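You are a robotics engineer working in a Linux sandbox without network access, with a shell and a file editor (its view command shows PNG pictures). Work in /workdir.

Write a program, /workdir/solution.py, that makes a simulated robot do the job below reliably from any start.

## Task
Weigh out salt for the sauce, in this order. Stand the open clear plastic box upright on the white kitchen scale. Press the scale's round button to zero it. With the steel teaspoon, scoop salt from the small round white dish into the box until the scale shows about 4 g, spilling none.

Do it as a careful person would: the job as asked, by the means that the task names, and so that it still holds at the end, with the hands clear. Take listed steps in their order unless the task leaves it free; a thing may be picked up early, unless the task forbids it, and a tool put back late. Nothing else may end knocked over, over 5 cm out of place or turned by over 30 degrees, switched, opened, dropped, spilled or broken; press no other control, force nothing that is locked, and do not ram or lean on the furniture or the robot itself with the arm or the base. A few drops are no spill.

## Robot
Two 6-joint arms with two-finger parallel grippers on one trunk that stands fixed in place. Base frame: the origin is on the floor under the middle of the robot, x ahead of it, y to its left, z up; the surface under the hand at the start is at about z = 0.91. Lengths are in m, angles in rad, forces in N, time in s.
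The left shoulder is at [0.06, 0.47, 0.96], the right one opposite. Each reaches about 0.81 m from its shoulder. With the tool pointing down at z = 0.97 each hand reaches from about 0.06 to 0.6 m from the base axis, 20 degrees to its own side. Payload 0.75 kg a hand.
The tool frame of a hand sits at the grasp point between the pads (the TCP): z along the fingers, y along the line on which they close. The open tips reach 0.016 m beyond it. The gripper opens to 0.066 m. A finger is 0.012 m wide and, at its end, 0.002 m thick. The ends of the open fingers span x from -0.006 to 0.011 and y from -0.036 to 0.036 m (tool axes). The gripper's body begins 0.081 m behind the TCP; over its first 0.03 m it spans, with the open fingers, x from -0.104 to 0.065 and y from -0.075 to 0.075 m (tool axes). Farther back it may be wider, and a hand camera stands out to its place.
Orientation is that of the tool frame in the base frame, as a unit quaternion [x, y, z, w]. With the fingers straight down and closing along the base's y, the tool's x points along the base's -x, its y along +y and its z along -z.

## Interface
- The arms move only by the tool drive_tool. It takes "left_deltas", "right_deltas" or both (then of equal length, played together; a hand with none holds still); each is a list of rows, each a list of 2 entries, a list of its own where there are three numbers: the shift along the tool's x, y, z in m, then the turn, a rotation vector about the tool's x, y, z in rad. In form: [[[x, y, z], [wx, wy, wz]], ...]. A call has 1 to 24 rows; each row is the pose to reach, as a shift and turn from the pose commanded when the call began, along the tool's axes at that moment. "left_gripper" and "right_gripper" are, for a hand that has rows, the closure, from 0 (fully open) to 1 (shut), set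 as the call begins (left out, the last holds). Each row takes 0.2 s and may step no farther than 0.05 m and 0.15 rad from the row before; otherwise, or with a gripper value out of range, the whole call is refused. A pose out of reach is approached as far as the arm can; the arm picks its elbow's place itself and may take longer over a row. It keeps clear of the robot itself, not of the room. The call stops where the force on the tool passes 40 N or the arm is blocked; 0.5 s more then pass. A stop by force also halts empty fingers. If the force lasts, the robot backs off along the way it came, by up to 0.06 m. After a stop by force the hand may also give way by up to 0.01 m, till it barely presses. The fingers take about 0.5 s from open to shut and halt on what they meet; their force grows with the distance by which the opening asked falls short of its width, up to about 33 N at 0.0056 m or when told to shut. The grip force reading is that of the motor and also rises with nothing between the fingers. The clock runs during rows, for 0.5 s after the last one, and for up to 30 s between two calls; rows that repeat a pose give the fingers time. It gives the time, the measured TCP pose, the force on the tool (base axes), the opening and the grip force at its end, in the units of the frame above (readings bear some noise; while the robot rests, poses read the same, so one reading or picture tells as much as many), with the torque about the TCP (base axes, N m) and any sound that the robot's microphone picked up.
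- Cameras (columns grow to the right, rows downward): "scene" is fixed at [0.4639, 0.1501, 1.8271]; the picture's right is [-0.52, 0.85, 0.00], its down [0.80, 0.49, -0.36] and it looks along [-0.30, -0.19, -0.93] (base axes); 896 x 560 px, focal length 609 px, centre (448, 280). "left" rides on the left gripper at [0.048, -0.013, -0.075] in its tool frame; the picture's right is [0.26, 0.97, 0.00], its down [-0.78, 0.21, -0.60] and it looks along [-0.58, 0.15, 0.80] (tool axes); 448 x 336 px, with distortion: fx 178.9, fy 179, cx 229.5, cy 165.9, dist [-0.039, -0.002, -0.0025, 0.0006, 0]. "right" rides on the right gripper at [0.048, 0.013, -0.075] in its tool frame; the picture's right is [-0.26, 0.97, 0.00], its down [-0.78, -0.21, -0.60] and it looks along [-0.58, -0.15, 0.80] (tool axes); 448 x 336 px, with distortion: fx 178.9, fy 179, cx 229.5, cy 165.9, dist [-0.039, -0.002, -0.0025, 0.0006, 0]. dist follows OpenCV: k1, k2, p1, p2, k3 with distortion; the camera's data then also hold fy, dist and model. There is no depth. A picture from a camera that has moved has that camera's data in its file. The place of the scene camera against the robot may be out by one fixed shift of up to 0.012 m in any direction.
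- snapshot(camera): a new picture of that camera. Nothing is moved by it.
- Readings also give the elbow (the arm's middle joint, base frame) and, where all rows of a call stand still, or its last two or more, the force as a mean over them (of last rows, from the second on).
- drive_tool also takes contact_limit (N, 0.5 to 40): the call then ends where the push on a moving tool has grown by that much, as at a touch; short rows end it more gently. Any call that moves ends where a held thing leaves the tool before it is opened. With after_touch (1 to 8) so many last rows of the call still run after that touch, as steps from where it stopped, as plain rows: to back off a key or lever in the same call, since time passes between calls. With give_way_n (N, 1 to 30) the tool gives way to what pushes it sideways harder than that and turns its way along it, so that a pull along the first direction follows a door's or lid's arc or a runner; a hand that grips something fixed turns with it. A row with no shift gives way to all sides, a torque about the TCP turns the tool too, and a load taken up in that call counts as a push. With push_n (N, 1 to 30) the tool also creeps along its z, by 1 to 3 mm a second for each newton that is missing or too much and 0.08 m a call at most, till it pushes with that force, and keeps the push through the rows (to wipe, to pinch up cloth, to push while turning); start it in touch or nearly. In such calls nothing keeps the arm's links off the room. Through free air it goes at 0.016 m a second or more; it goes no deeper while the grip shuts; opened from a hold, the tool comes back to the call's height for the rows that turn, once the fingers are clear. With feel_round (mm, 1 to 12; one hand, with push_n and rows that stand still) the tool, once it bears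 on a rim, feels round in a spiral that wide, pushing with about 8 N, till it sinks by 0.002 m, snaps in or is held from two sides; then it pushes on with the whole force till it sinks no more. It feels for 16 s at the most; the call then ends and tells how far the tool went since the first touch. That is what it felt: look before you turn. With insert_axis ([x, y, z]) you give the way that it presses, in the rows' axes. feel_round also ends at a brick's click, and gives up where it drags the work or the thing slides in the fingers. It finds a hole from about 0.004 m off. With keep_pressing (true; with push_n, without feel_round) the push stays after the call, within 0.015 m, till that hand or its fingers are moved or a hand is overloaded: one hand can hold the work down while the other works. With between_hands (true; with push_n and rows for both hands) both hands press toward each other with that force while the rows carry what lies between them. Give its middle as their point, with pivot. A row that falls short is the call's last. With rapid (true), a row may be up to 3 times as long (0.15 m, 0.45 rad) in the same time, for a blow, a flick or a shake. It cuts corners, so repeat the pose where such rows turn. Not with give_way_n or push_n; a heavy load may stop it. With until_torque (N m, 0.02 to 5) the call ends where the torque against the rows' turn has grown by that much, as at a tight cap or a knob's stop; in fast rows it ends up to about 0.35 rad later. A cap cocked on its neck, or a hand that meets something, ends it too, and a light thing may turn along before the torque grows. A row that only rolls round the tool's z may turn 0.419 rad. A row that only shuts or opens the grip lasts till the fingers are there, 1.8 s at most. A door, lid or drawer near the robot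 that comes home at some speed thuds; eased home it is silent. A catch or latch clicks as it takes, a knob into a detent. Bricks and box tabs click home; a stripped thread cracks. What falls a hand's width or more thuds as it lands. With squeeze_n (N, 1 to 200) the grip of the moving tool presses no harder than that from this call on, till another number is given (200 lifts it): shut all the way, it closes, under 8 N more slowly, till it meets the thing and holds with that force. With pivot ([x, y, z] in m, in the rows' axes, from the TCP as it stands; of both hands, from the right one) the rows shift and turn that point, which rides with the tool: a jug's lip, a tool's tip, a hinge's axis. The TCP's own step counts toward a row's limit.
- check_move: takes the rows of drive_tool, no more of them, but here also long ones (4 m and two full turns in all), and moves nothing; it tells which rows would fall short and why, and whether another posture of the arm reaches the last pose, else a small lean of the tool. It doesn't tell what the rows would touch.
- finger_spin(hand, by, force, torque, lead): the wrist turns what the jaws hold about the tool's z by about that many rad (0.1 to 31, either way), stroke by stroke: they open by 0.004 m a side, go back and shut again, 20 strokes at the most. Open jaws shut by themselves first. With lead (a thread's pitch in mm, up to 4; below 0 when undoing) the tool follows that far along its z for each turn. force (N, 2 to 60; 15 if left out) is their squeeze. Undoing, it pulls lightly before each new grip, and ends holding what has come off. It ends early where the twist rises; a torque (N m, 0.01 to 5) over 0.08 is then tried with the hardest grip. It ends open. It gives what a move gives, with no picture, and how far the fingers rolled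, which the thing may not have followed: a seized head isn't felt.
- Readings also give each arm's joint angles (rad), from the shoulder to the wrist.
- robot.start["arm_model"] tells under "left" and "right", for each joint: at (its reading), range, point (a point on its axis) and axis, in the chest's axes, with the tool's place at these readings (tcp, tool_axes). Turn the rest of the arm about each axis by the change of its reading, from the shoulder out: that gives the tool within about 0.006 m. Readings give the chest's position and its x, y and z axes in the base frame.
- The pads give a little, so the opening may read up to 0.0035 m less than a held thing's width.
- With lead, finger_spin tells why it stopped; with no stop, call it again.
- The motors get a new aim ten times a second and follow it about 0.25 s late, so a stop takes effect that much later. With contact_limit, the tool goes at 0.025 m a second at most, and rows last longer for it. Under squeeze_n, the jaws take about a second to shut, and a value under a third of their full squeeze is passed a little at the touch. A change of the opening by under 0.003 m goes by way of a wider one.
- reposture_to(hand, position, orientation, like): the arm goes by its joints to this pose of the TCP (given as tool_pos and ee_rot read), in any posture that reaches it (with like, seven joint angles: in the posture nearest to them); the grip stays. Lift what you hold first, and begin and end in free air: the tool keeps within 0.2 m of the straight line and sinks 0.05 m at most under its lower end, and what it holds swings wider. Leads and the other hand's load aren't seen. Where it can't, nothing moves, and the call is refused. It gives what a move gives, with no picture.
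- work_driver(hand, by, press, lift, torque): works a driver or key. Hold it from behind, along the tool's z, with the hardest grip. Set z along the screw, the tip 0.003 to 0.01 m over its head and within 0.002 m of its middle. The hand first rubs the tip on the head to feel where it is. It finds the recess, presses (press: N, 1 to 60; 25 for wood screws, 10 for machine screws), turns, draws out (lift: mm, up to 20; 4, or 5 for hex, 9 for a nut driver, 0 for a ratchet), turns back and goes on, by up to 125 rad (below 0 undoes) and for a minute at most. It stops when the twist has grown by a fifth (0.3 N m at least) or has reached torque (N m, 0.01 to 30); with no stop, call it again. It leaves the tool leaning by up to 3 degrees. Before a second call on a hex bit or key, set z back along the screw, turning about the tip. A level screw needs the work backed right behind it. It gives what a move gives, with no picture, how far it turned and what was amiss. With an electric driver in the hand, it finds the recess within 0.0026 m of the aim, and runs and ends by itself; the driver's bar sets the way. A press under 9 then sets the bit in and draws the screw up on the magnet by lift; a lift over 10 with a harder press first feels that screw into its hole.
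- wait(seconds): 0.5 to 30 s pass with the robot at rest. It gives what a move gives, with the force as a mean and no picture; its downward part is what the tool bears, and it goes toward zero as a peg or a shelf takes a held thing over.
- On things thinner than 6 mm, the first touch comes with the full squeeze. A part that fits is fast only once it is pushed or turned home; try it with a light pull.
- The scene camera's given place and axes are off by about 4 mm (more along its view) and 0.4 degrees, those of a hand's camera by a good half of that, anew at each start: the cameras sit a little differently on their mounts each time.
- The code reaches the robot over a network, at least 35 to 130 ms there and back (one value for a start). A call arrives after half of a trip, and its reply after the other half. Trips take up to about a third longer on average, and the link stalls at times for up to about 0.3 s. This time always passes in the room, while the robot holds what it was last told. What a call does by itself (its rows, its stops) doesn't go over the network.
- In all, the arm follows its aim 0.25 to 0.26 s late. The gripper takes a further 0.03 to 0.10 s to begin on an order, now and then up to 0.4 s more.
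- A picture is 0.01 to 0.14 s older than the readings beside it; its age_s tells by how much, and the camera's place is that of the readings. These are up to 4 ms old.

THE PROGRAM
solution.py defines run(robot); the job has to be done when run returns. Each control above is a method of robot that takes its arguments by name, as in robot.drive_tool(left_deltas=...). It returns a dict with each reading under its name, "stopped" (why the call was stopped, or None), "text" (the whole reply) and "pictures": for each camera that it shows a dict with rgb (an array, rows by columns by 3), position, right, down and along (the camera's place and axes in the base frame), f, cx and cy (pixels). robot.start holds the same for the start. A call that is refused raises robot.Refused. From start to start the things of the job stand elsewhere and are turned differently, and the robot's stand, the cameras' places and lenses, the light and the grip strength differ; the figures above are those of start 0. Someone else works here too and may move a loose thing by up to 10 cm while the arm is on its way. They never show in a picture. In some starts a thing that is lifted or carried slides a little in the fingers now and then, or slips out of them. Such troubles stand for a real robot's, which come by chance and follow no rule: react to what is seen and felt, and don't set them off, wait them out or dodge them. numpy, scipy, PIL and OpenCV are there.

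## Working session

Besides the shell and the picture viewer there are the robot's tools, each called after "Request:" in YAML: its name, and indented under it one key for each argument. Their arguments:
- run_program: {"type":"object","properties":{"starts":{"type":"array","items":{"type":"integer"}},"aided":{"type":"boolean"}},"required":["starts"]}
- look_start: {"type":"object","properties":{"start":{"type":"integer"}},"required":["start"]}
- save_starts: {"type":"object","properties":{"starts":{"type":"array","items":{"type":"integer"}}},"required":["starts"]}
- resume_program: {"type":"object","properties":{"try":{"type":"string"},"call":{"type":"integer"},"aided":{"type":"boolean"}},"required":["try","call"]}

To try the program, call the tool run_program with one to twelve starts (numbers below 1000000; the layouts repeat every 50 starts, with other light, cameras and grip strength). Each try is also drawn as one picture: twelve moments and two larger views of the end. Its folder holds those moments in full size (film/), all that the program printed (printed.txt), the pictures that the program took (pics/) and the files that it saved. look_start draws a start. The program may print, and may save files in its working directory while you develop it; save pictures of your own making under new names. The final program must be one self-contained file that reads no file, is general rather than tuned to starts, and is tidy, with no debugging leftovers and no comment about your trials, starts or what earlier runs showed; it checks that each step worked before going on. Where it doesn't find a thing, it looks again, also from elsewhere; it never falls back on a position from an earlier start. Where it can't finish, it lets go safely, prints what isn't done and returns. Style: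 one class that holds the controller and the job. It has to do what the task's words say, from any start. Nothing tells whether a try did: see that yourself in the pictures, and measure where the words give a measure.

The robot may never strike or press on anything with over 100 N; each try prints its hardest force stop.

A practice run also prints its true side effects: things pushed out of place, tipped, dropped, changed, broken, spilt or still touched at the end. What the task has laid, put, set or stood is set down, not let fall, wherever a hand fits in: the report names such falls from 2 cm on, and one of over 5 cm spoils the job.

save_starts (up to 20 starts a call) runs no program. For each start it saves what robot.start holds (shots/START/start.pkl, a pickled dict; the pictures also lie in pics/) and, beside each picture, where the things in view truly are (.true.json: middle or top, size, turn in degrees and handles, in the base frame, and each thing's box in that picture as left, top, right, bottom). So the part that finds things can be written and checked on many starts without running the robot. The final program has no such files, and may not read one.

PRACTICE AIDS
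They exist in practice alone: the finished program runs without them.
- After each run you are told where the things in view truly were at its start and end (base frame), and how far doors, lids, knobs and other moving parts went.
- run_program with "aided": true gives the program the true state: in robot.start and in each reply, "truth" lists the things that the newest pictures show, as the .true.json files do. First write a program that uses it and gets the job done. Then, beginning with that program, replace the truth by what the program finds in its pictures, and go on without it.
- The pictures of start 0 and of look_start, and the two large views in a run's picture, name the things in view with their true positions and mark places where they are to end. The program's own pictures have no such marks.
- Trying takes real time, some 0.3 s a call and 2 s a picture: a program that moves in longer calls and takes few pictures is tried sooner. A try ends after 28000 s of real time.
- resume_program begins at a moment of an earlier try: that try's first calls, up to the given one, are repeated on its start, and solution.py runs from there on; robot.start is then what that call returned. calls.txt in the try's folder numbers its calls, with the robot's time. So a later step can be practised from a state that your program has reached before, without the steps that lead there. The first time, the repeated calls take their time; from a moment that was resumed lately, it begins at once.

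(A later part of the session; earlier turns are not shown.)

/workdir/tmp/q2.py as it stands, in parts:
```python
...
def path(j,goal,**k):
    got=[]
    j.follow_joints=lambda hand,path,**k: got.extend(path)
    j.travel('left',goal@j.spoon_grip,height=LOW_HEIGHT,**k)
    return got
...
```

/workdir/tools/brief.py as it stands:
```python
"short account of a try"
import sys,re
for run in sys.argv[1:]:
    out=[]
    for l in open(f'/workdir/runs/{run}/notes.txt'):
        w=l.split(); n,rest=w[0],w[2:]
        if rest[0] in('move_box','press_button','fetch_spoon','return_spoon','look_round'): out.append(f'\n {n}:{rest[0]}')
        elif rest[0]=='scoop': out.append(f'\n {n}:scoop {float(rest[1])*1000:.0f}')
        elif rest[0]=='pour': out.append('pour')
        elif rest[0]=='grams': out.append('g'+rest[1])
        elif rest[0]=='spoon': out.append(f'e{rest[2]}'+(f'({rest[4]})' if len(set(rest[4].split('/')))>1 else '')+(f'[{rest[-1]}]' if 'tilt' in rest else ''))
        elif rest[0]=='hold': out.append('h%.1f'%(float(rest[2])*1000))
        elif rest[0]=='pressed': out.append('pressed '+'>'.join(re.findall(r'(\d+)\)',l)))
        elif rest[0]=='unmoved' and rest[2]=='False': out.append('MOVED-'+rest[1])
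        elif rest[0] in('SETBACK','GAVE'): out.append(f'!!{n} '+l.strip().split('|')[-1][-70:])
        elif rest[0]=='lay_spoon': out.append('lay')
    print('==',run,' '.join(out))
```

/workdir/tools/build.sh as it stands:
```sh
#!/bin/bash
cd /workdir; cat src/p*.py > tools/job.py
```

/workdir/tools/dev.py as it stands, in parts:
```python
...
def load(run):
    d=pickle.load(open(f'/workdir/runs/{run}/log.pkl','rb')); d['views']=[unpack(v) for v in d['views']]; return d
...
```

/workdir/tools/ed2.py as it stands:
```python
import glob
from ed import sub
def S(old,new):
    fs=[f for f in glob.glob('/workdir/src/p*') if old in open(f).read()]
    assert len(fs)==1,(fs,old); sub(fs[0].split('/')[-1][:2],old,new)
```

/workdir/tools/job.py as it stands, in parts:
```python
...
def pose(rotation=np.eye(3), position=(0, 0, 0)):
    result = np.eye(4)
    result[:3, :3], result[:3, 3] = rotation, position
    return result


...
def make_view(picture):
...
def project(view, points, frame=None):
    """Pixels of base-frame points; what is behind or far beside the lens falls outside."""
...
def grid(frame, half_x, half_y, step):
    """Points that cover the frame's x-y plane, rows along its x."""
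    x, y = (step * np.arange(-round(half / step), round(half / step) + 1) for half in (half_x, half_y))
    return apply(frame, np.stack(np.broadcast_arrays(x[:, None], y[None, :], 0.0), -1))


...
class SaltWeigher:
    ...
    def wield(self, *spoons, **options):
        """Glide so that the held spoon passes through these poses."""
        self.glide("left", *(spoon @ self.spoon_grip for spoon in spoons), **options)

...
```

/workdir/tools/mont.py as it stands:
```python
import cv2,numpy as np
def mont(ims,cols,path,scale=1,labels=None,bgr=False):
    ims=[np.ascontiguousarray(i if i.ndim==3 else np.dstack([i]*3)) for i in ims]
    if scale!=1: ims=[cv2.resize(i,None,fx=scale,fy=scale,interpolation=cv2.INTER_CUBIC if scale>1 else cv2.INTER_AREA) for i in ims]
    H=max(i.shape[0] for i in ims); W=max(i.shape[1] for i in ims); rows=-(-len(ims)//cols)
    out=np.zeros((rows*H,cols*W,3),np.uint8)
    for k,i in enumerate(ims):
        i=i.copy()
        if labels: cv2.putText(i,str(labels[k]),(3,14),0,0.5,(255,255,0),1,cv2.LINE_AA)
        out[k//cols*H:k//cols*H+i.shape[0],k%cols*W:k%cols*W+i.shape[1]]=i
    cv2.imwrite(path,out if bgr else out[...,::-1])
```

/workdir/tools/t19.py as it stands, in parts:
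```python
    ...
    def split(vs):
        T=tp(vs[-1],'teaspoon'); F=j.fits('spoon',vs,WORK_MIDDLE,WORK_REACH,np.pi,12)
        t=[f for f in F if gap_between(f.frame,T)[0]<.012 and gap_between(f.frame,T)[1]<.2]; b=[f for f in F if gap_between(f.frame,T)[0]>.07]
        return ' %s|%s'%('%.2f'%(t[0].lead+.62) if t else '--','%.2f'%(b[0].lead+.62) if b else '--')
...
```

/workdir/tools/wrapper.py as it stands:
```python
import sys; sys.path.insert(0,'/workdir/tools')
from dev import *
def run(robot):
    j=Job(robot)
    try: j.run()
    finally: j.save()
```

```bash
cd /workdir; python3 - <<'E'
import sys; sys.path.insert(0,'/workdir/tools')
from ed2 import S
S("""            self.wield(*poses[1:4], poses[-1], lifted[-1], *farther, lifted[3], poses[0], speed=0.03, spin=0.3)
""","""            way = poses[1:4] + [poses[-1], lifted[-1]] + farther + [lifted[3], poses[0]]
            self.wield(*way, speed=0.03, spin=0.3)
""")
E
tools/build.sh; awk 'length>110' tools/job.py; python3 -m pyflakes tools/job.py 2>&1 | head; cp tools/wrapper.py solution.py; rm -rf tmp/src_032; cp -r src tmp/src_032; cat tmp/bowls.py; cat tmp/ends.py
```

```text
python3.13: No module named pyflakes
import sys,glob; sys.path.insert(0,'/workdir/tools')
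from dev import *
from mont import *
ims=[];labs=[]
for pat in sys.argv[1:]:
  for run in sorted(glob.glob('runs/'+pat+'*')):
    if not os.path.exists(run+'/log.pkl'): continue
    V=pickle.load(open(run+'/log.pkl','rb'))['views']
    L=[l for l in open(run+'/notes.txt') if 'fit spoon 0.016' in l][-1]
    xyz=[float(a) for a in L.split('[')[1].split(']')[0].split()]; yaw=np.radians(float(L.split(']')[1].split()[0]))
    P=pose(rot(EZ*yaw),xyz); v=unpack([v for v in V if v.tag=='find spoon' and v.camera=='left'][-2])
    ims.append(section(v,apply(P,BOWL_MIDDLE-EZ*.004),P[:3,0],P[:3,1],(-.035,.035),(-.022,.022),step=.00035,tick=0)); labs.append(run.split('start')[1])
mont(ims,6,'/workdir/tmp/a.png',1,labels=labs)
import sys; sys.path.insert(0,'/workdir/tools')
import cv2,glob,json,numpy as np
from job import *
run=sys.argv[1]; ims=[]
for d in sorted(glob.glob(f'runs/{run}_start*')):
    P=sorted(glob.glob(d+'/pics/*_scene.png'),key=lambda p:int(p.split('/')[-1].split('_')[0]))
    im=cv2.imread(P[-1]); 
    g=im.mean(2); m=(cv2.GaussianBlur(g,(0,0),3)>0.8*np.percentile(g,99.0)).astype(np.uint8)
    c=json.load(open(P[-1][:-3]+'json')); c['rgb']=im; v=make_view(c)
    pts=grid(pose(position=[0.45,0.06,0.93]),0.22,0.27,0.0009)
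    o=cv2.remap(im,project(v,pts).astype(np.float32),None,cv2.INTER_CUBIC)[::-1,::-1].copy()
    o=(255*(o/255)**0.8).astype(np.uint8)
    cv2.putText(o,d.split('start')[1],(5,24),0,0.8,(0,255,255),2); ims.append(o)
while len(ims)%3: ims.append(ims[0]*0)
for k in range(0,len(ims),6):
    part=ims[k:k+6]; cv2.imwrite(f'tmp/ends{k//6}.png',np.vstack([np.hstack(part[i:i+3]) for i in range(0,len(part),3)]))
```

Request:
run_program:
  starts: [1024,1025,1026,1027,1028,1029,1030,1031,1032,1033,1034,1035]
  aided: false

```text
start 1024: the program ran to its end; ended at 517 s after 261 calls; force stops 0; side effects: none; picture: runs/032_start1024/film.png
truly, at the start (base frame, m): food box middle [0.388, -0.334, 0.94], turned 120.0 degrees; kitchen scale pan top [0.418, -0.08, 0.928], turned -90.0 degrees; kitchen scale tare button middle [0.314, -0.135, 0.929], slid to -0.0 (shut 0.0, open 0.002); teaspoon middle [0.326, 0.101, 0.917], turned -25.0 degrees; salt dish middle [0.53, 0.087, 0.933], turned 101.0 degrees; kitchen scale middle [0.4, -0.08, 0.919], turned -90.0 degrees; top sink unit drawer middle [0.475, -0.13, 0.788], slid to 0.0 (shut 0.0, open 0.475); dish brush middle [0.648, -0.18, 0.93], turned -85.0 degrees
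truly, at the end (base frame, m): food box middle [0.418, -0.081, 0.958], turned 90.0 degrees; kitchen scale pan top [0.418, -0.08, 0.928], turned -90.0 degrees; kitchen scale tare button middle [0.314, -0.135, 0.929], slid to -0.0 (shut 0.0, open 0.002); teaspoon middle [0.393, 0.104, 0.917], turned -23.0 degrees; salt dish middle [0.53, 0.087, 0.933], turned 101.0 degrees
truly, parts that move: kitchen scale tare button slides from 0 (shut) to 2 (open) mm: -0 at the start, -0 to 0.9 on the way, -0 at the end; top sink unit drawer slides from 0 (shut) to 475 (open) mm: 0 at the start, 0 to 0 on the way, 0 at the end; tap spout turns from 0 (shut) to 60 (open) degrees: 0 at the start, 0 to 0 on the way, 0 at the end; tap lever turns from 0 (shut) to 40 (open) degrees: 0 at the start, 0 to 0 on the way, 0 at the end
Trying again: the spoon was moved
Trying again: the spoon was moved
The scale shows 4 g.

start 1025: the program ran to its end; ended at 614 s after 317 calls; force stops 0; side effects: none; picture: runs/032_start1025/film.png
truly, at the start (base frame, m): food box middle [0.446, -0.266, 0.94], turned 149.0 degrees; kitchen scale pan top [0.468, -0.08, 0.928], turned -90.0 degrees; kitchen scale tare button middle [0.364, -0.135, 0.929], slid to -0.0 (shut 0.0, open 0.002); teaspoon middle [0.306, 0.169, 0.917], turned -92.0 degrees; salt dish middle [0.49, 0.081, 0.933], turned -11.0 degrees; kitchen scale middle [0.45, -0.08, 0.919], turned -90.0 degrees; top sink unit drawer middle [0.525, -0.13, 0.788], slid to 0.0 (shut 0.0, open 0.475); dish brush middle [0.698, -0.18, 0.93], turned -85.0 degrees
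truly, at the end (base frame, m): food box middle [0.467, -0.081, 0.958], turned 90.0 degrees; kitchen scale pan top [0.468, -0.08, 0.928], turned -90.0 degrees; kitchen scale tare button middle [0.364, -0.135, 0.929], slid to -0.0 (shut 0.0, open 0.002); teaspoon middle [0.309, 0.181, 0.917], turned -93.0 degrees; salt dish middle [0.49, 0.081, 0.933], turned -11.0 degrees
truly, parts that move: kitchen scale tare button slides from 0 (shut) to 2 (open) mm: -0 at the start, -0 to 1.5 on the way, -0 at the end; top sink unit drawer slides from 0 (shut) to 475 (open) mm: 0 at the start, 0 to 0 on the way, 0 at the end; tap spout turns from 0 (shut) to 60 (open) degrees: 0 at the start, 0 to 0 on the way, 0 at the end
Trying again: the box was moved
Trying again: the spoon was moved
Trying again: the spoon was moved
Trying again: the left arm was stopped: stopped in row 7 (left hand): the held thing left the tool; the commanded pose is now the measured one
Trying again: the spoon was moved
The scale shows 4 g.

start 1026: the program ran to its end; ended at 622 s after 355 calls; force stops 0; side effects: none; picture: runs/032_start1026/film.png
truly, at the start (base frame, m): food box middle [0.501, -0.243, 0.94], turned -160.0 degrees; kitchen scale pan top [0.468, 0.02, 0.928], turned -90.0 degrees; kitchen scale tare button middle [0.364, -0.035, 0.929], slid to -0.0 (shut 0.0, open 0.002); teaspoon middle [0.495, 0.298, 0.917], turned 37.0 degrees; salt dish middle [0.319, 0.197, 0.933], turned -81.0 degrees; kitchen scale middle [0.45, 0.02, 0.919], turned -90.0 degrees; top sink unit drawer middle [0.525, -0.03, 0.788], slid to 0.0 (shut 0.0, open 0.475)
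truly, at the end (base frame, m): food box middle [0.468, 0.02, 0.958], turned -90.0 degrees; kitchen scale pan top [0.468, 0.02, 0.928], turned -90.0 degrees; kitchen scale tare button middle [0.364, -0.035, 0.929], slid to -0.0 (shut 0.0, open 0.002); teaspoon middle [0.496, 0.298, 0.917], turned 37.0 degrees; salt dish middle [0.319, 0.197, 0.933], turned -81.0 degrees
truly, parts that move: kitchen scale tare button slides from 0 (shut) to 2 (open) mm: -0 at the start, -0 to 2 on the way, -0 at the end; top sink unit drawer slides from 0 (shut) to 475 (open) mm: 0 at the start, 0 to 0 on the way, 0 at the end; second sink unit drawer slides from 0 (shut) to 475 (open) mm: 0 at the start, 0 to 0 on the way, 0 at the end; tap lever turns from 0 (shut) to 40 (open) degrees: 0 at the start, 0 to 0 on the way, 0 at the end; tap spout turns from 0 (shut) to 60 (open) degrees: 0 at the start, 0 to 0 on the way, 0 at the end
Trying again: the box was moved
The scale shows 4 g.

start 1027: the program ran to its end; ended at 497 s after 281 calls; force stops 0; side effects: none; picture: runs/032_start1027/film.png
truly, at the start (base frame, m): food box middle [0.367, -0.225, 0.94], turned -153.0 degrees; kitchen scale pan top [0.418, -0.03, 0.928], turned -90.0 degrees; kitchen scale tare button middle [0.314, -0.085, 0.929], slid to -0.0 (shut 0.0, open 0.002); teaspoon middle [0.279, 0.165, 0.917], turned -69.0 degrees; salt dish middle [0.475, 0.146, 0.933], turned -22.0 degrees; kitchen scale middle [0.4, -0.03, 0.919], turned -90.0 degrees; top sink unit drawer middle [0.475, -0.08, 0.788], slid to 0.0 (shut 0.0, open 0.475); dish brush middle [0.648, -0.13, 0.93], turned -85.0 degrees
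truly, at the end (base frame, m): food box middle [0.417, -0.03, 0.958], turned -90.0 degrees; kitchen scale pan top [0.418, -0.03, 0.928], turned -90.0 degrees; kitchen scale tare button middle [0.314, -0.085, 0.929], slid to -0.0 (shut 0.0, open 0.002); teaspoon middle [0.278, 0.165, 0.917], turned -68.0 degrees; salt dish middle [0.475, 0.146, 0.933], turned -22.0 degrees
truly, parts that move: kitchen scale tare button slides from 0 (shut) to 2 (open) mm: -0 at the start, -0 to 0.9 on the way, -0 at the end; top sink unit drawer slides from 0 (shut) to 475 (open) mm: 0 at the start, 0 to 0 on the way, 0 at the end; tap lever turns from 0 (shut) to 40 (open) degrees: 0 at the start, 0 to 0 on the way, 0 at the end; tap spout turns from 0 (shut) to 60 (open) degrees: 0 at the start, 0 to 0 on the way, 0 at the end; second sink unit drawer slides from 0 (shut) to 475 (open) mm: 0 at the start, 0 to 0 on the way, 0 at the end
The scale shows 4 g.

start 1028: the program ran to its end; ended at 722 s after 425 calls; force stops 0; side effects: none; picture: runs/032_start1028/film.png
truly, at the start (base frame, m): food box middle [0.48, -0.29, 0.94], turned 172.0 degrees; kitchen scale pan top [0.418, -0.08, 0.928], turned -90.0 degrees; kitchen scale tare button middle [0.314, -0.135, 0.929], slid to -0.0 (shut 0.0, open 0.002); teaspoon middle [0.507, 0.172, 0.917], turned 38.0 degrees; salt dish middle [0.349, 0.082, 0.933], turned -25.0 degrees; kitchen scale middle [0.4, -0.08, 0.919], turned -90.0 degrees; dish brush middle [0.648, -0.18, 0.93], turned -85.0 degrees; top sink unit drawer middle [0.475, -0.13, 0.788], slid to 0.0 (shut 0.0, open 0.475)
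truly, at the end (base frame, m): food box middle [0.417, -0.081, 0.958], turned 90.0 degrees; kitchen scale pan top [0.418, -0.08, 0.928], turned -90.0 degrees; kitchen scale tare button middle [0.314, -0.135, 0.929], slid to -0.0 (shut 0.0, open 0.002); teaspoon middle [0.505, 0.17, 0.917], turned 38.0 degrees; salt dish middle [0.349, 0.082, 0.933], turned -25.0 degrees
truly, parts that move: kitchen scale tare button slides from 0 (shut) to 2 (open) mm: -0 at the start, -0 to 0.9 on the way, -0 at the end; top sink unit drawer slides from 0 (shut) to 475 (open) mm: 0 at the start, 0 to 0 on the way, 0 at the end; tap spout turns from 0 (shut) to 60 (open) degrees: 0 at the start, 0 to 0 on the way, 0 at the end; tap lever turns from 0 (shut) to 40 (open) degrees: 0 at the start, 0 to 0 on the way, 0 at the end
The scale shows 4 g.

start 1029: the program ran to its end; ended at 673 s after 384 calls; force stops 0; side effects: none; picture: runs/032_start1029/film.png
truly, at the start (base frame, m): food box middle [0.406, -0.276, 0.94], turned 133.0 degrees; kitchen scale pan top [0.518, -0.03, 0.928], turned -90.0 degrees; kitchen scale tare button middle [0.414, -0.085, 0.929], slid to -0.0 (shut 0.0, open 0.002); teaspoon middle [0.528, 0.252, 0.917], turned -174.0 degrees; salt dish middle [0.42, 0.156, 0.933], turned -35.0 degrees; kitchen scale middle [0.5, -0.03, 0.919], turned -90.0 degrees
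truly, at the end (base frame, m): food box middle [0.518, -0.029, 0.958], turned 90.0 degrees; kitchen scale pan top [0.518, -0.03, 0.928], turned -90.0 degrees; kitchen scale tare button middle [0.414, -0.085, 0.929], slid to -0.0 (shut 0.0, open 0.002); teaspoon middle [0.528, 0.252, 0.917], turned -174.0 degrees; salt dish middle [0.42, 0.156, 0.933], turned -35.0 degrees
truly, parts that move: kitchen scale tare button slides from 0 (shut) to 2 (open) mm: -0 at the start, -0 to 0.7 on the way, -0 at the end; top sink unit drawer slides from 0 (shut) to 475 (open) mm: 0 at the start, 0 to 0 on the way, 0 at the end; tap lever turns from 0 (shut) to 40 (open) degrees: 0 at the start, 0 to 0 on the way, 0 at the end; tap spout turns from 0 (shut) to 60 (open) degrees: 0 at the start, 0 to 0 on the way, 0 at the end; second sink unit drawer slides from 0 (shut) to 475 (open) mm: 0 at the start, 0 to 0 on the way, 0 at the end
The scale shows 4 g.

start 1030: the program ran to its end; ended at 911 s after 491 calls; force stops 0; side effects: none; picture: runs/032_start1030/film.png
truly, at the start (base frame, m): food box middle [0.375, -0.254, 0.94], turned -79.0 degrees; kitchen scale pan top [0.418, -0.03, 0.928], turned -90.0 degrees; kitchen scale tare button middle [0.314, -0.085, 0.929], slid to -0.0 (shut 0.0, open 0.002); teaspoon middle [0.501, 0.214, 0.917], turned 103.0 degrees; salt dish middle [0.384, 0.245, 0.933], turned -92.0 degrees; kitchen scale middle [0.4, -0.03, 0.919], turned -90.0 degrees; top sink unit drawer middle [0.475, -0.08, 0.788], slid to 0.0 (shut 0.0, open 0.475)
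truly, at the end (base frame, m): food box middle [0.417, -0.029, 0.958], turned -90.0 degrees; kitchen scale pan top [0.418, -0.03, 0.928], turned -90.0 degrees; kitchen scale tare button middle [0.314, -0.085, 0.929], slid to -0.0 (shut 0.0, open 0.002); teaspoon middle [0.503, 0.211, 0.917], turned 103.0 degrees; salt dish middle [0.384, 0.245, 0.933], turned -92.0 degrees; tap spout middle [0.7, 0.575, 1.182], turned to 0.0 degrees (shut 0.0, open 60.0)
truly, parts that move: kitchen scale tare button slides from 0 (shut) to 2 (open) mm: -0 at the start, -0 to 1.3 on the way, -0 at the end; top sink unit drawer slides from 0 (shut) to 475 (open) mm: 0 at the start, 0 to 0 on the way, 0 at the end; tap spout turns from 0 (shut) to 60 (open) degrees: 0 at the start, 0 to 0 on the way, 0 at the end; tap lever turns from 0 (shut) to 40 (open) degrees: 0 at the start, 0 to 0 on the way, 0 at the end
Trying again: the left arm was stopped: stopped in row 7 (left hand): the held thing left the tool; the commanded pose is now the measured one
Trying again: the spoon has shifted in the fingers
The scale shows 4 g.

start 1031: the program ran to its end; ended at 463 s after 239 calls; force stops 0; side effects: none; picture: runs/032_start1031/film.png
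truly, at the start (base frame, m): food box middle [0.332, -0.284, 0.94], turned 64.0 degrees; kitchen scale pan top [0.468, -0.08, 0.928], turned -90.0 degrees; kitchen scale tare button middle [0.364, -0.135, 0.929], slid to -0.0 (shut 0.0, open 0.002); teaspoon middle [0.3, 0.19, 0.917], turned -95.0 degrees; salt dish middle [0.493, 0.086, 0.933], turned 97.0 degrees; kitchen scale middle [0.45, -0.08, 0.919], turned -90.0 degrees; top sink unit drawer middle [0.525, -0.13, 0.788], slid to 0.0 (shut 0.0, open 0.475); dish brush middle [0.698, -0.18, 0.93], turned -85.0 degrees
truly, at the end (base frame, m): food box middle [0.467, -0.08, 0.958], turned 90.0 degrees; kitchen scale pan top [0.468, -0.08, 0.928], turned -90.0 degrees; kitchen scale tare button middle [0.364, -0.135, 0.929], slid to -0.0 (shut 0.0, open 0.002); teaspoon middle [0.302, 0.19, 0.917], turned -95.0 degrees; salt dish middle [0.493, 0.086, 0.933], turned 97.0 degrees
truly, parts that move: kitchen scale tare button slides from 0 (shut) to 2 (open) mm: -0 at the start, -0 to 1.6 on the way, -0 at the end; top sink unit drawer slides from 0 (shut) to 475 (open) mm: 0 at the start, 0 to 0 on the way, 0 at the end; tap spout turns from 0 (shut) to 60 (open) degrees: 0 at the start, 0 to 0 on the way, 0 at the end; second sink unit drawer slides from 0 (shut) to 475 (open) mm: 0 at the start, 0 to 0 on the way, 0 at the end
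The scale shows 4 g.

start 1032: the program ran to its end; ended at 696 s after 383 calls; force stops 0; side effects: none; picture: runs/032_start1032/film.png
truly, at the start (base frame, m): food box middle [0.377, -0.284, 0.94], turned 57.0 degrees; kitchen scale pan top [0.418, -0.03, 0.928], turned -90.0 degrees; kitchen scale tare button middle [0.314, -0.085, 0.929], slid to -0.0 (shut 0.0, open 0.002); teaspoon middle [0.327, 0.258, 0.917], turned 161.0 degrees; salt dish middle [0.333, 0.136, 0.933], turned -107.0 degrees; kitchen scale middle [0.4, -0.03, 0.919], turned -90.0 degrees; top sink unit drawer middle [0.475, -0.08, 0.788], slid to 0.0 (shut 0.0, open 0.475); dish brush middle [0.648, -0.13, 0.93], turned -85.0 degrees
truly, at the end (base frame, m): food box middle [0.416, -0.028, 0.958], turned 91.0 degrees; kitchen scale pan top [0.418, -0.03, 0.928], turned -90.0 degrees; kitchen scale tare button middle [0.314, -0.085, 0.929], slid to -0.0 (shut 0.0, open 0.002); teaspoon middle [0.333, 0.255, 0.917], turned 161.0 degrees; salt dish middle [0.333, 0.136, 0.933], turned -107.0 degrees
truly, parts that move: kitchen scale tare button slides from 0 (shut) to 2 (open) mm: -0 at the start, -0 to 0.8 on the way, -0 at the end; top sink unit drawer slides from 0 (shut) to 475 (open) mm: 0 at the start, 0 to 0 on the way, 0 at the end; tap spout turns from 0 (shut) to 60 (open) degrees: 0 at the start, 0 to 0 on the way, 0 at the end; tap lever turns from 0 (shut) to 40 (open) degrees: 0 at the start, 0 to 0 on the way, 0 at the end
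Trying again: the spoon was moved
Trying again: the spoon doesn't reach into the dish
The scale shows 4 g.

start 1033: the program ran to its end; ended at 575 s after 309 calls; force stops 0; side effects: none; picture: runs/032_start1033/film.png
truly, at the start (base frame, m): food box middle [0.378, -0.282, 0.94], turned -60.0 degrees; kitchen scale pan top [0.418, -0.03, 0.928], turned -90.0 degrees; kitchen scale tare button middle [0.314, -0.085, 0.929], slid to -0.0 (shut 0.0, open 0.002); teaspoon middle [0.372, 0.264, 0.917], turned -148.0 degrees; salt dish middle [0.458, 0.146, 0.933], turned -102.0 degrees; kitchen scale middle [0.4, -0.03, 0.919], turned -90.0 degrees; top sink unit drawer middle [0.475, -0.08, 0.788], slid to 0.0 (shut 0.0, open 0.475); dish brush middle [0.648, -0.13, 0.93], turned -85.0 degrees
truly, at the end (base frame, m): food box middle [0.417, -0.03, 0.958], turned -90.0 degrees; kitchen scale pan top [0.418, -0.03, 0.928], turned -90.0 degrees; kitchen scale tare button middle [0.314, -0.085, 0.929], slid to -0.0 (shut 0.0, open 0.002); teaspoon middle [0.384, 0.266, 0.917], turned -149.0 degrees; salt dish middle [0.458, 0.146, 0.933], turned -102.0 degrees
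truly, parts that move: kitchen scale tare button slides from 0 (shut) to 2 (open) mm: -0 at the start, -0 to 0.7 on the way, -0 at the end; top sink unit drawer slides from 0 (shut) to 475 (open) mm: 0 at the start, 0 to 0 on the way, 0 at the end; tap spout turns from 0 (shut) to 60 (open) degrees: 0 at the start, 0 to 0 on the way, 0 at the end; tap lever turns from 0 (shut) to 40 (open) degrees: 0 at the start, 0 to 0 on the way, 0 at the end
Trying again: the box was moved
Trying again: the spoon isn't between the fingers
The scale shows 4 g.

start 1034: the program ran to its end; ended at 525 s after 258 calls; force stops 0; side effects: none; picture: runs/032_start1034/film.png
truly, at the start (base frame, m): food box middle [0.313, -0.238, 0.94], turned -178.0 degrees; kitchen scale pan top [0.418, -0.03, 0.928], turned -90.0 degrees; kitchen scale tare button middle [0.314, -0.085, 0.929], slid to -0.0 (shut 0.0, open 0.002); teaspoon middle [0.322, 0.277, 0.917], turned 13.0 degrees; salt dish middle [0.398, 0.122, 0.933], turned 11.0 degrees; kitchen scale middle [0.4, -0.03, 0.919], turned -90.0 degrees; dish brush middle [0.648, -0.13, 0.93], turned -85.0 degrees; top sink unit drawer middle [0.475, -0.08, 0.788], slid to 0.0 (shut 0.0, open 0.475)
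truly, at the end (base frame, m): food box middle [0.415, -0.03, 0.958], turned -87.0 degrees; kitchen scale pan top [0.418, -0.03, 0.928], turned -90.0 degrees; kitchen scale tare button middle [0.314, -0.085, 0.929], slid to -0.0 (shut 0.0, open 0.002); teaspoon middle [0.317, 0.276, 0.917], turned 12.0 degrees; salt dish middle [0.398, 0.122, 0.933], turned 11.0 degrees
truly, parts that move: kitchen scale tare button slides from 0 (shut) to 2 (open) mm: -0 at the start, -0 to 1.8 on the way, -0 at the end; top sink unit drawer slides from 0 (shut) to 475 (open) mm: 0 at the start, 0 to 0 on the way, 0 at the end; tap spout turns from 0 (shut) to 60 (open) degrees: 0 at the start, 0 to 0 on the way, 0 at the end; tap lever turns from 0 (shut) to 40 (open) degrees: 0 at the start, 0 to 0 on the way, 0 at the end
Trying again: the spoon was moved
The scale shows 4 g.

start 1035: the program ran to its end; ended at 630 s after 346 calls; force stops 0; side effects: none; picture: runs/032_start1035/film.png
truly, at the start (base frame, m): food box middle [0.51, -0.244, 0.94], turned -65.0 degrees; kitchen scale pan top [0.418, -0.03, 0.928], turned -90.0 degrees; kitchen scale tare button middle [0.314, -0.085, 0.929], slid to -0.0 (shut 0.0, open 0.002); teaspoon middle [0.282, 0.273, 0.917], turned -167.0 degrees; salt dish middle [0.339, 0.128, 0.933], turned -109.0 degrees; kitchen scale middle [0.4, -0.03, 0.919], turned -90.0 degrees; top sink unit drawer middle [0.475, -0.08, 0.788], slid to 0.0 (shut 0.0, open 0.475); dish brush middle [0.648, -0.13, 0.93], turned -85.0 degrees
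truly, at the end (base frame, m): food box middle [0.417, -0.03, 0.958], turned -90.0 degrees; kitchen scale pan top [0.418, -0.03, 0.928], turned -90.0 degrees; kitchen scale tare button middle [0.314, -0.085, 0.929], slid to -0.0 (shut 0.0, open 0.002); teaspoon middle [0.281, 0.271, 0.917], turned -167.0 degrees; salt dish middle [0.339, 0.128, 0.933], turned -109.0 degrees
truly, parts that move: kitchen scale tare button slides from 0 (shut) to 2 (open) mm: -0 at the start, -0 to 1.5 on the way, -0 at the end; top sink unit drawer slides from 0 (shut) to 475 (open) mm: 0 at the start, 0 to 0 on the way, 0 at the end; tap lever turns from 0 (shut) to 40 (open) degrees: 0 at the start, 0 to 0 on the way, 0 at the end; tap spout turns from 0 (shut) to 60 (open) degrees: 0 at the start, 0 to 0 on the way, 0 at the end
Trying again: the box was moved
The scale shows 4 g.
```

```bash
cd /workdir; python3 tmp/bowls.py 032; python3 tmp/ends.py 032
```

```text
(no output)
```

View /workdir/tmp/a.png

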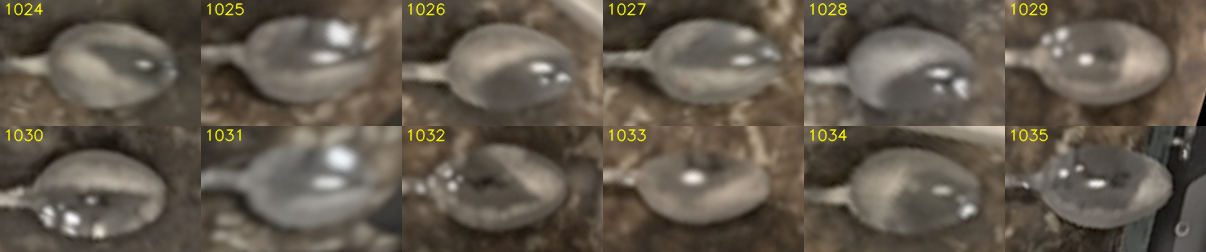

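View /workdir/tmp/ends0.png

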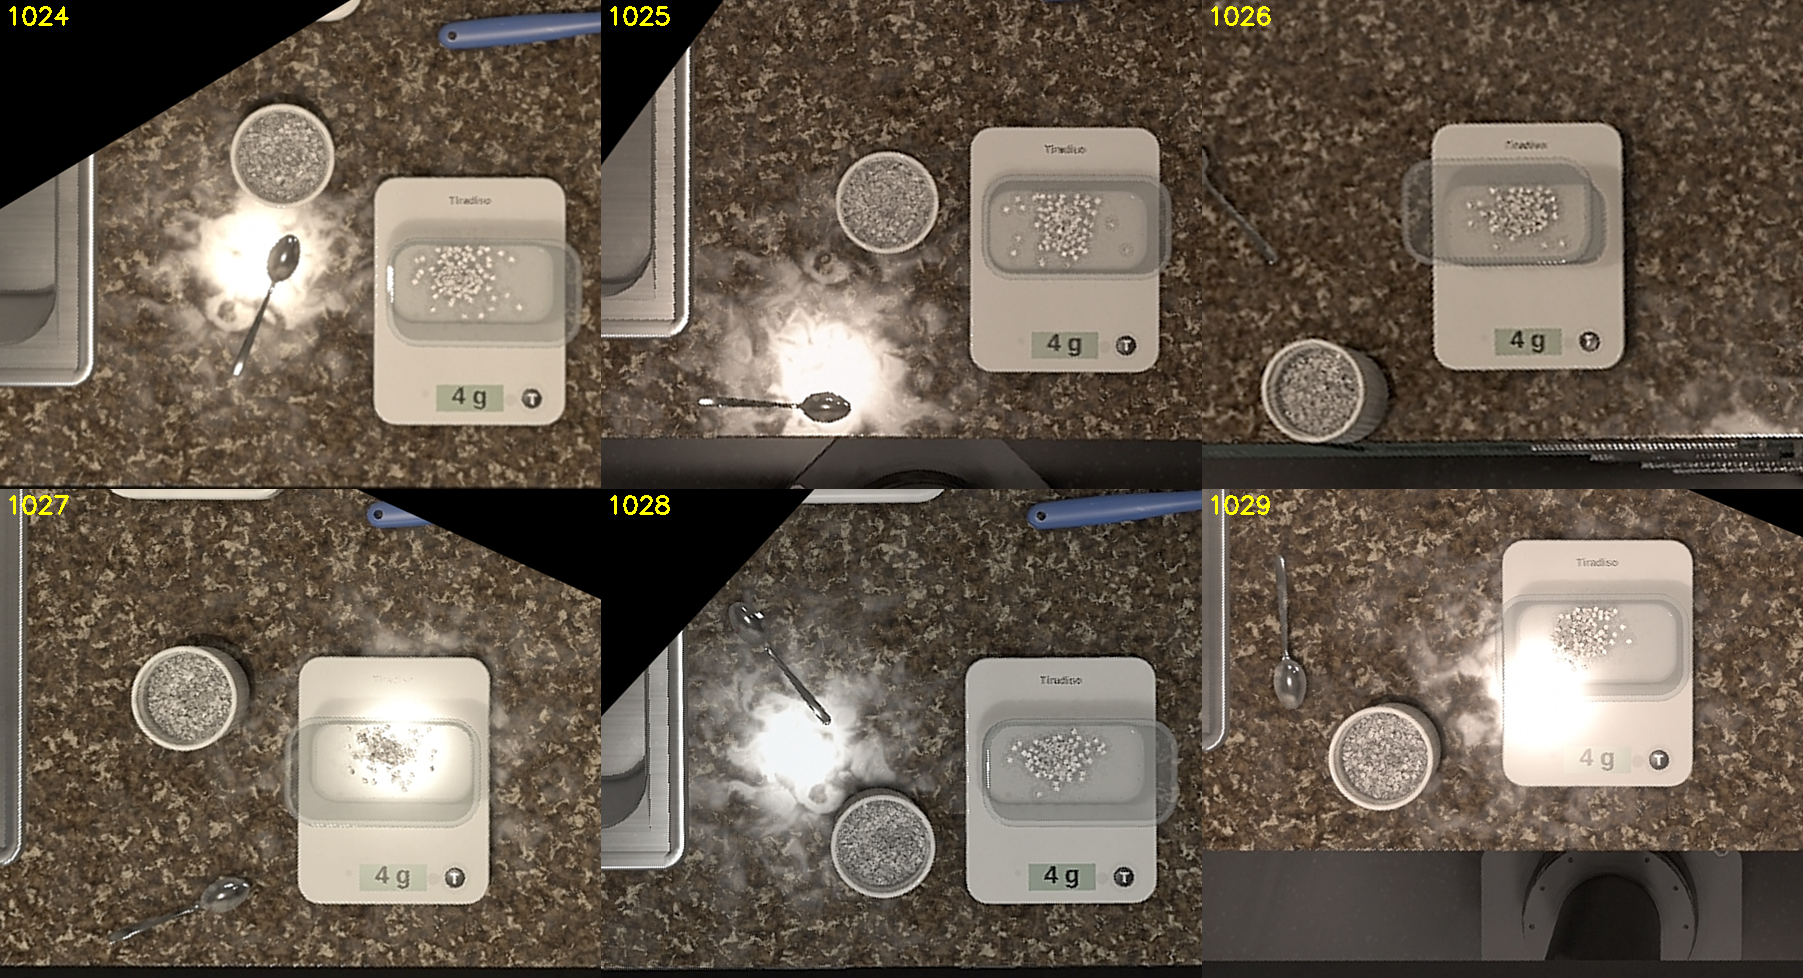

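View /workdir/tmp/ends1.png

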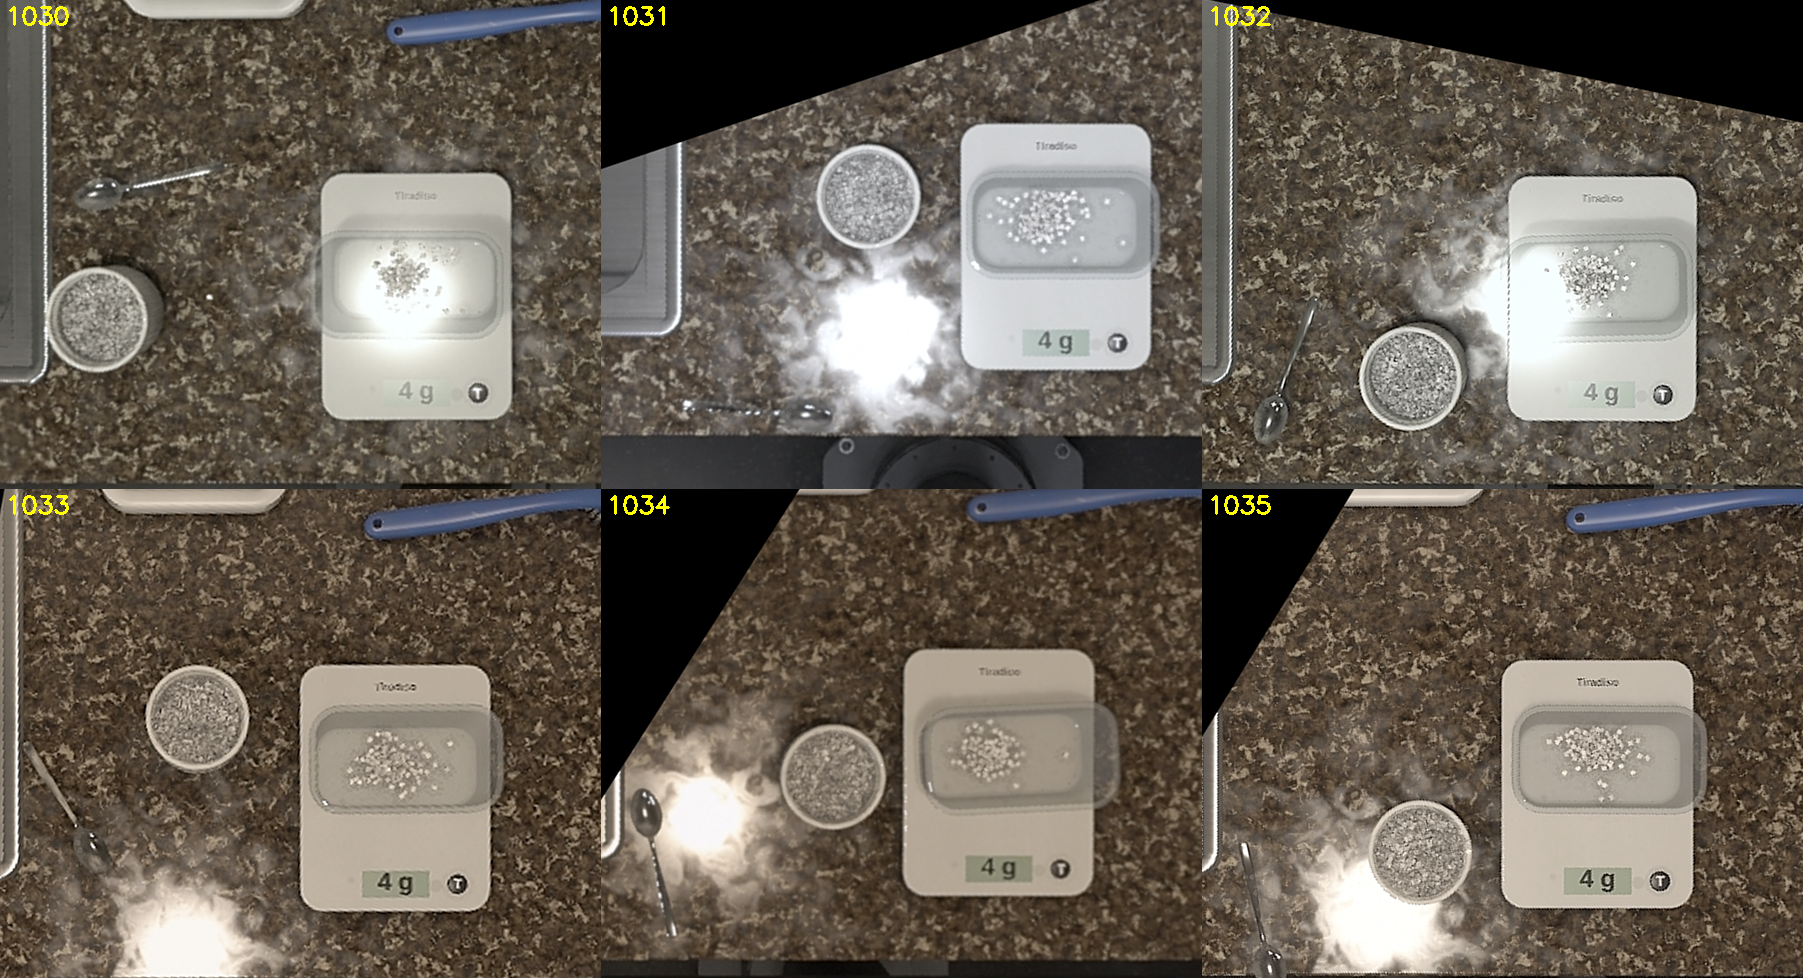

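```bash
cd /workdir; python3 tools/brief.py 032_start1030 | cut -c1-200 | tail -70; ls runs/032_start1030/pics/*scene.png | xargs -n1 basename | tr '\n' ' '
```

```text
== 032_start1030 
 33:move_box h2.7 h2.7 h2.7 g80 
 72:press_button g0 g0 g0 
 96:fetch_spoon pressed  h6.8 h6.8 lay h6.8 
 129:fetch_spoon pressed  h6.3 !!152 e held thing left the tool; the commanded pose is now the measured one 
 154:fetch_spoon pressed  h6.5 h6.5 g0 g0 
 183:scoop 15 e0.8(6.4/6.5) e1.1(6.4/6.5) e0.2(6.4/6.5) e-0.1(6.4/6.5) pour g0 e-0.4(6.4/6.5) g0 g0 g0 g2 g2 g2 g2 g2 g2 g2 g2 g2 
 229:scoop 13 e0.8(6.1/6.5) e9.2(6.0/6.5) e10.7(6.0/6.5) !!240  RuntimeError: the spoon has shifted in the fingers g2 g2 
 259:fetch_spoon lay h5.7 pressed  h6.4 h6.4 g2 g2 
 297:scoop 13 e0.8 e1.7 e0.8 e0.5 pour g2 e-0.4 g2 g2 g2 g2 g2 g3 g3 g3 g3 g3 g3 g3 
 345:scoop 12 e-0.1(6.3/6.4) e1.7(6.3/6.4) e-0.1(6.3/6.4) e0.2(6.3/6.4) pour g3 e-0.4(6.2/6.4) g3 g3 g3 g3 g3 g3 g3 g3 g3 g3 g3 g3 
 391:scoop 13 e3.5(5.7/6.4) e4.4(5.7/6.4) e2.9(5.7/6.4) e5.9(5.7/6.4) pour g3 e1.7(5.7/6.4) g3 g3 g4 g4 g4 
 429:return_spoon lay h5.2 pressed  h6.5 h6.5 lay h6.1 
 476:return_spoon g4 g4
000_scene.png 005_scene.png 052_scene.png 058_scene.png 066_scene.png 078_scene.png 089_scene.png 092_scene.png 098_scene.png 107_scene.png 117_scene.png 122_scene.png 130_scene.png 145_scene.png 159_scene.png 164_scene.png 184_scene.png 189_scene.png 205_scene.png 217_scene.png 226_scene.png 255_scene.png 263_scene.png 272_scene.png 277_scene.png 287_scene.png 288_scene.png 302_scene.png 310_scene.png 322_scene.png 333_scene.png 344_scene.png 373_scene.png 381_scene.png 391_scene.png 420_scene.png 428_scene.png 437_scene.png 453_scene.png 458_scene.png 463_scene.png 477_scene.png 484_scene.png 498_scene.png 513_scene.png 515_scene.png 522_scene.png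 
```

```bash
cd /workdir; cat > tmp/dot.py <<'E'
import sys; sys.path.insert(0,'/workdir/tools')
import cv2,glob,json,numpy as np
from job import *
from mont import *
d='runs/'+sys.argv[1]; x,y=float(sys.argv[2]),float(sys.argv[3])
P=sorted(glob.glob(d+'/pics/*_scene.png'),key=lambda p:int(p.split('/')[-1].split('_')[0]))
ims=[]
for p in P:
    im=cv2.imread(p); c=json.load(open(p[:-3]+'json')); c['rgb']=im; v=make_view(c)
    pts=grid(pose(position=[x,y,0.93]),0.06,0.06,0.0007)
    o=cv2.remap(im,project(v,pts).astype(np.float32),None,cv2.INTER_CUBIC)[::-1,::-1].copy()
    cv2.putText(o,p.split('/')[-1].split('_')[0],(5,18),0,0.6,(0,255,255),2); ims.append(o)
while len(ims)%10: ims.append(ims[0]*0)
cv2.imwrite('tmp/a.png',np.vstack([np.hstack(ims[i:i+10]) for i in range(0,len(ims),10)]))
E
python3 tmp/dot.py 032_start1030 0.40 0.15
```

```text
(no output)
```

View /workdir/tmp/a.png

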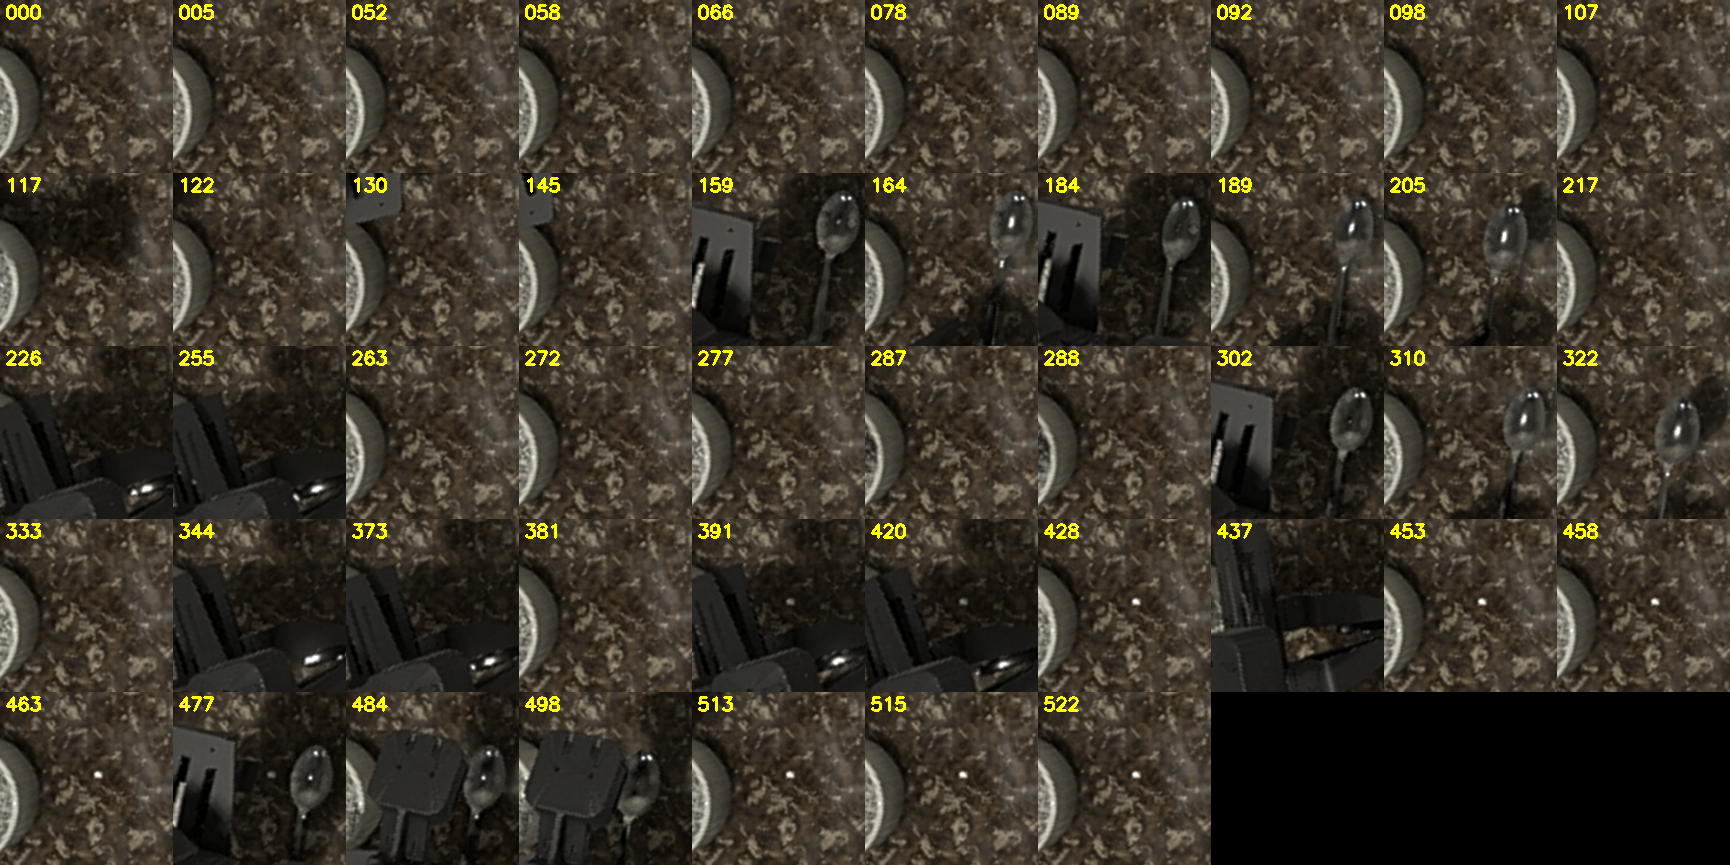

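```bash
cd /workdir; ls runs/032_start1030/pics/3[789]*png | xargs -n1 basename | tr '\n' ' '; python3 - <<'E'
import cv2,glob,numpy as np
P=[p for p in sorted(glob.glob('/workdir/runs/032_start1030/pics/3[789]*_left.png'))]
ims=[]
for p in P:
    im=cv2.imread(p); im=cv2.resize(im[60:260,130:350],None,fx=2,fy=2,interpolation=cv2.INTER_CUBIC); cv2.putText(im,p.split('/')[-1][:3],(5,22),0,0.8,(0,255,255),2); ims.append(im)
while len(ims)%4: ims.append(ims[0]*0)
cv2.imwrite('/workdir/tmp/a.png',np.vstack([np.hstack(ims[i:i+4]) for i in range(0,len(ims),4)]))
E
```

```text
373_scene.png 374_right.png 375_right.png 377_left.png 379_left.png 380_right.png 381_scene.png 382_left.png 386_left.png 388_left.png 391_scene.png 392_right.png 393_left.png 398_right.png 
```

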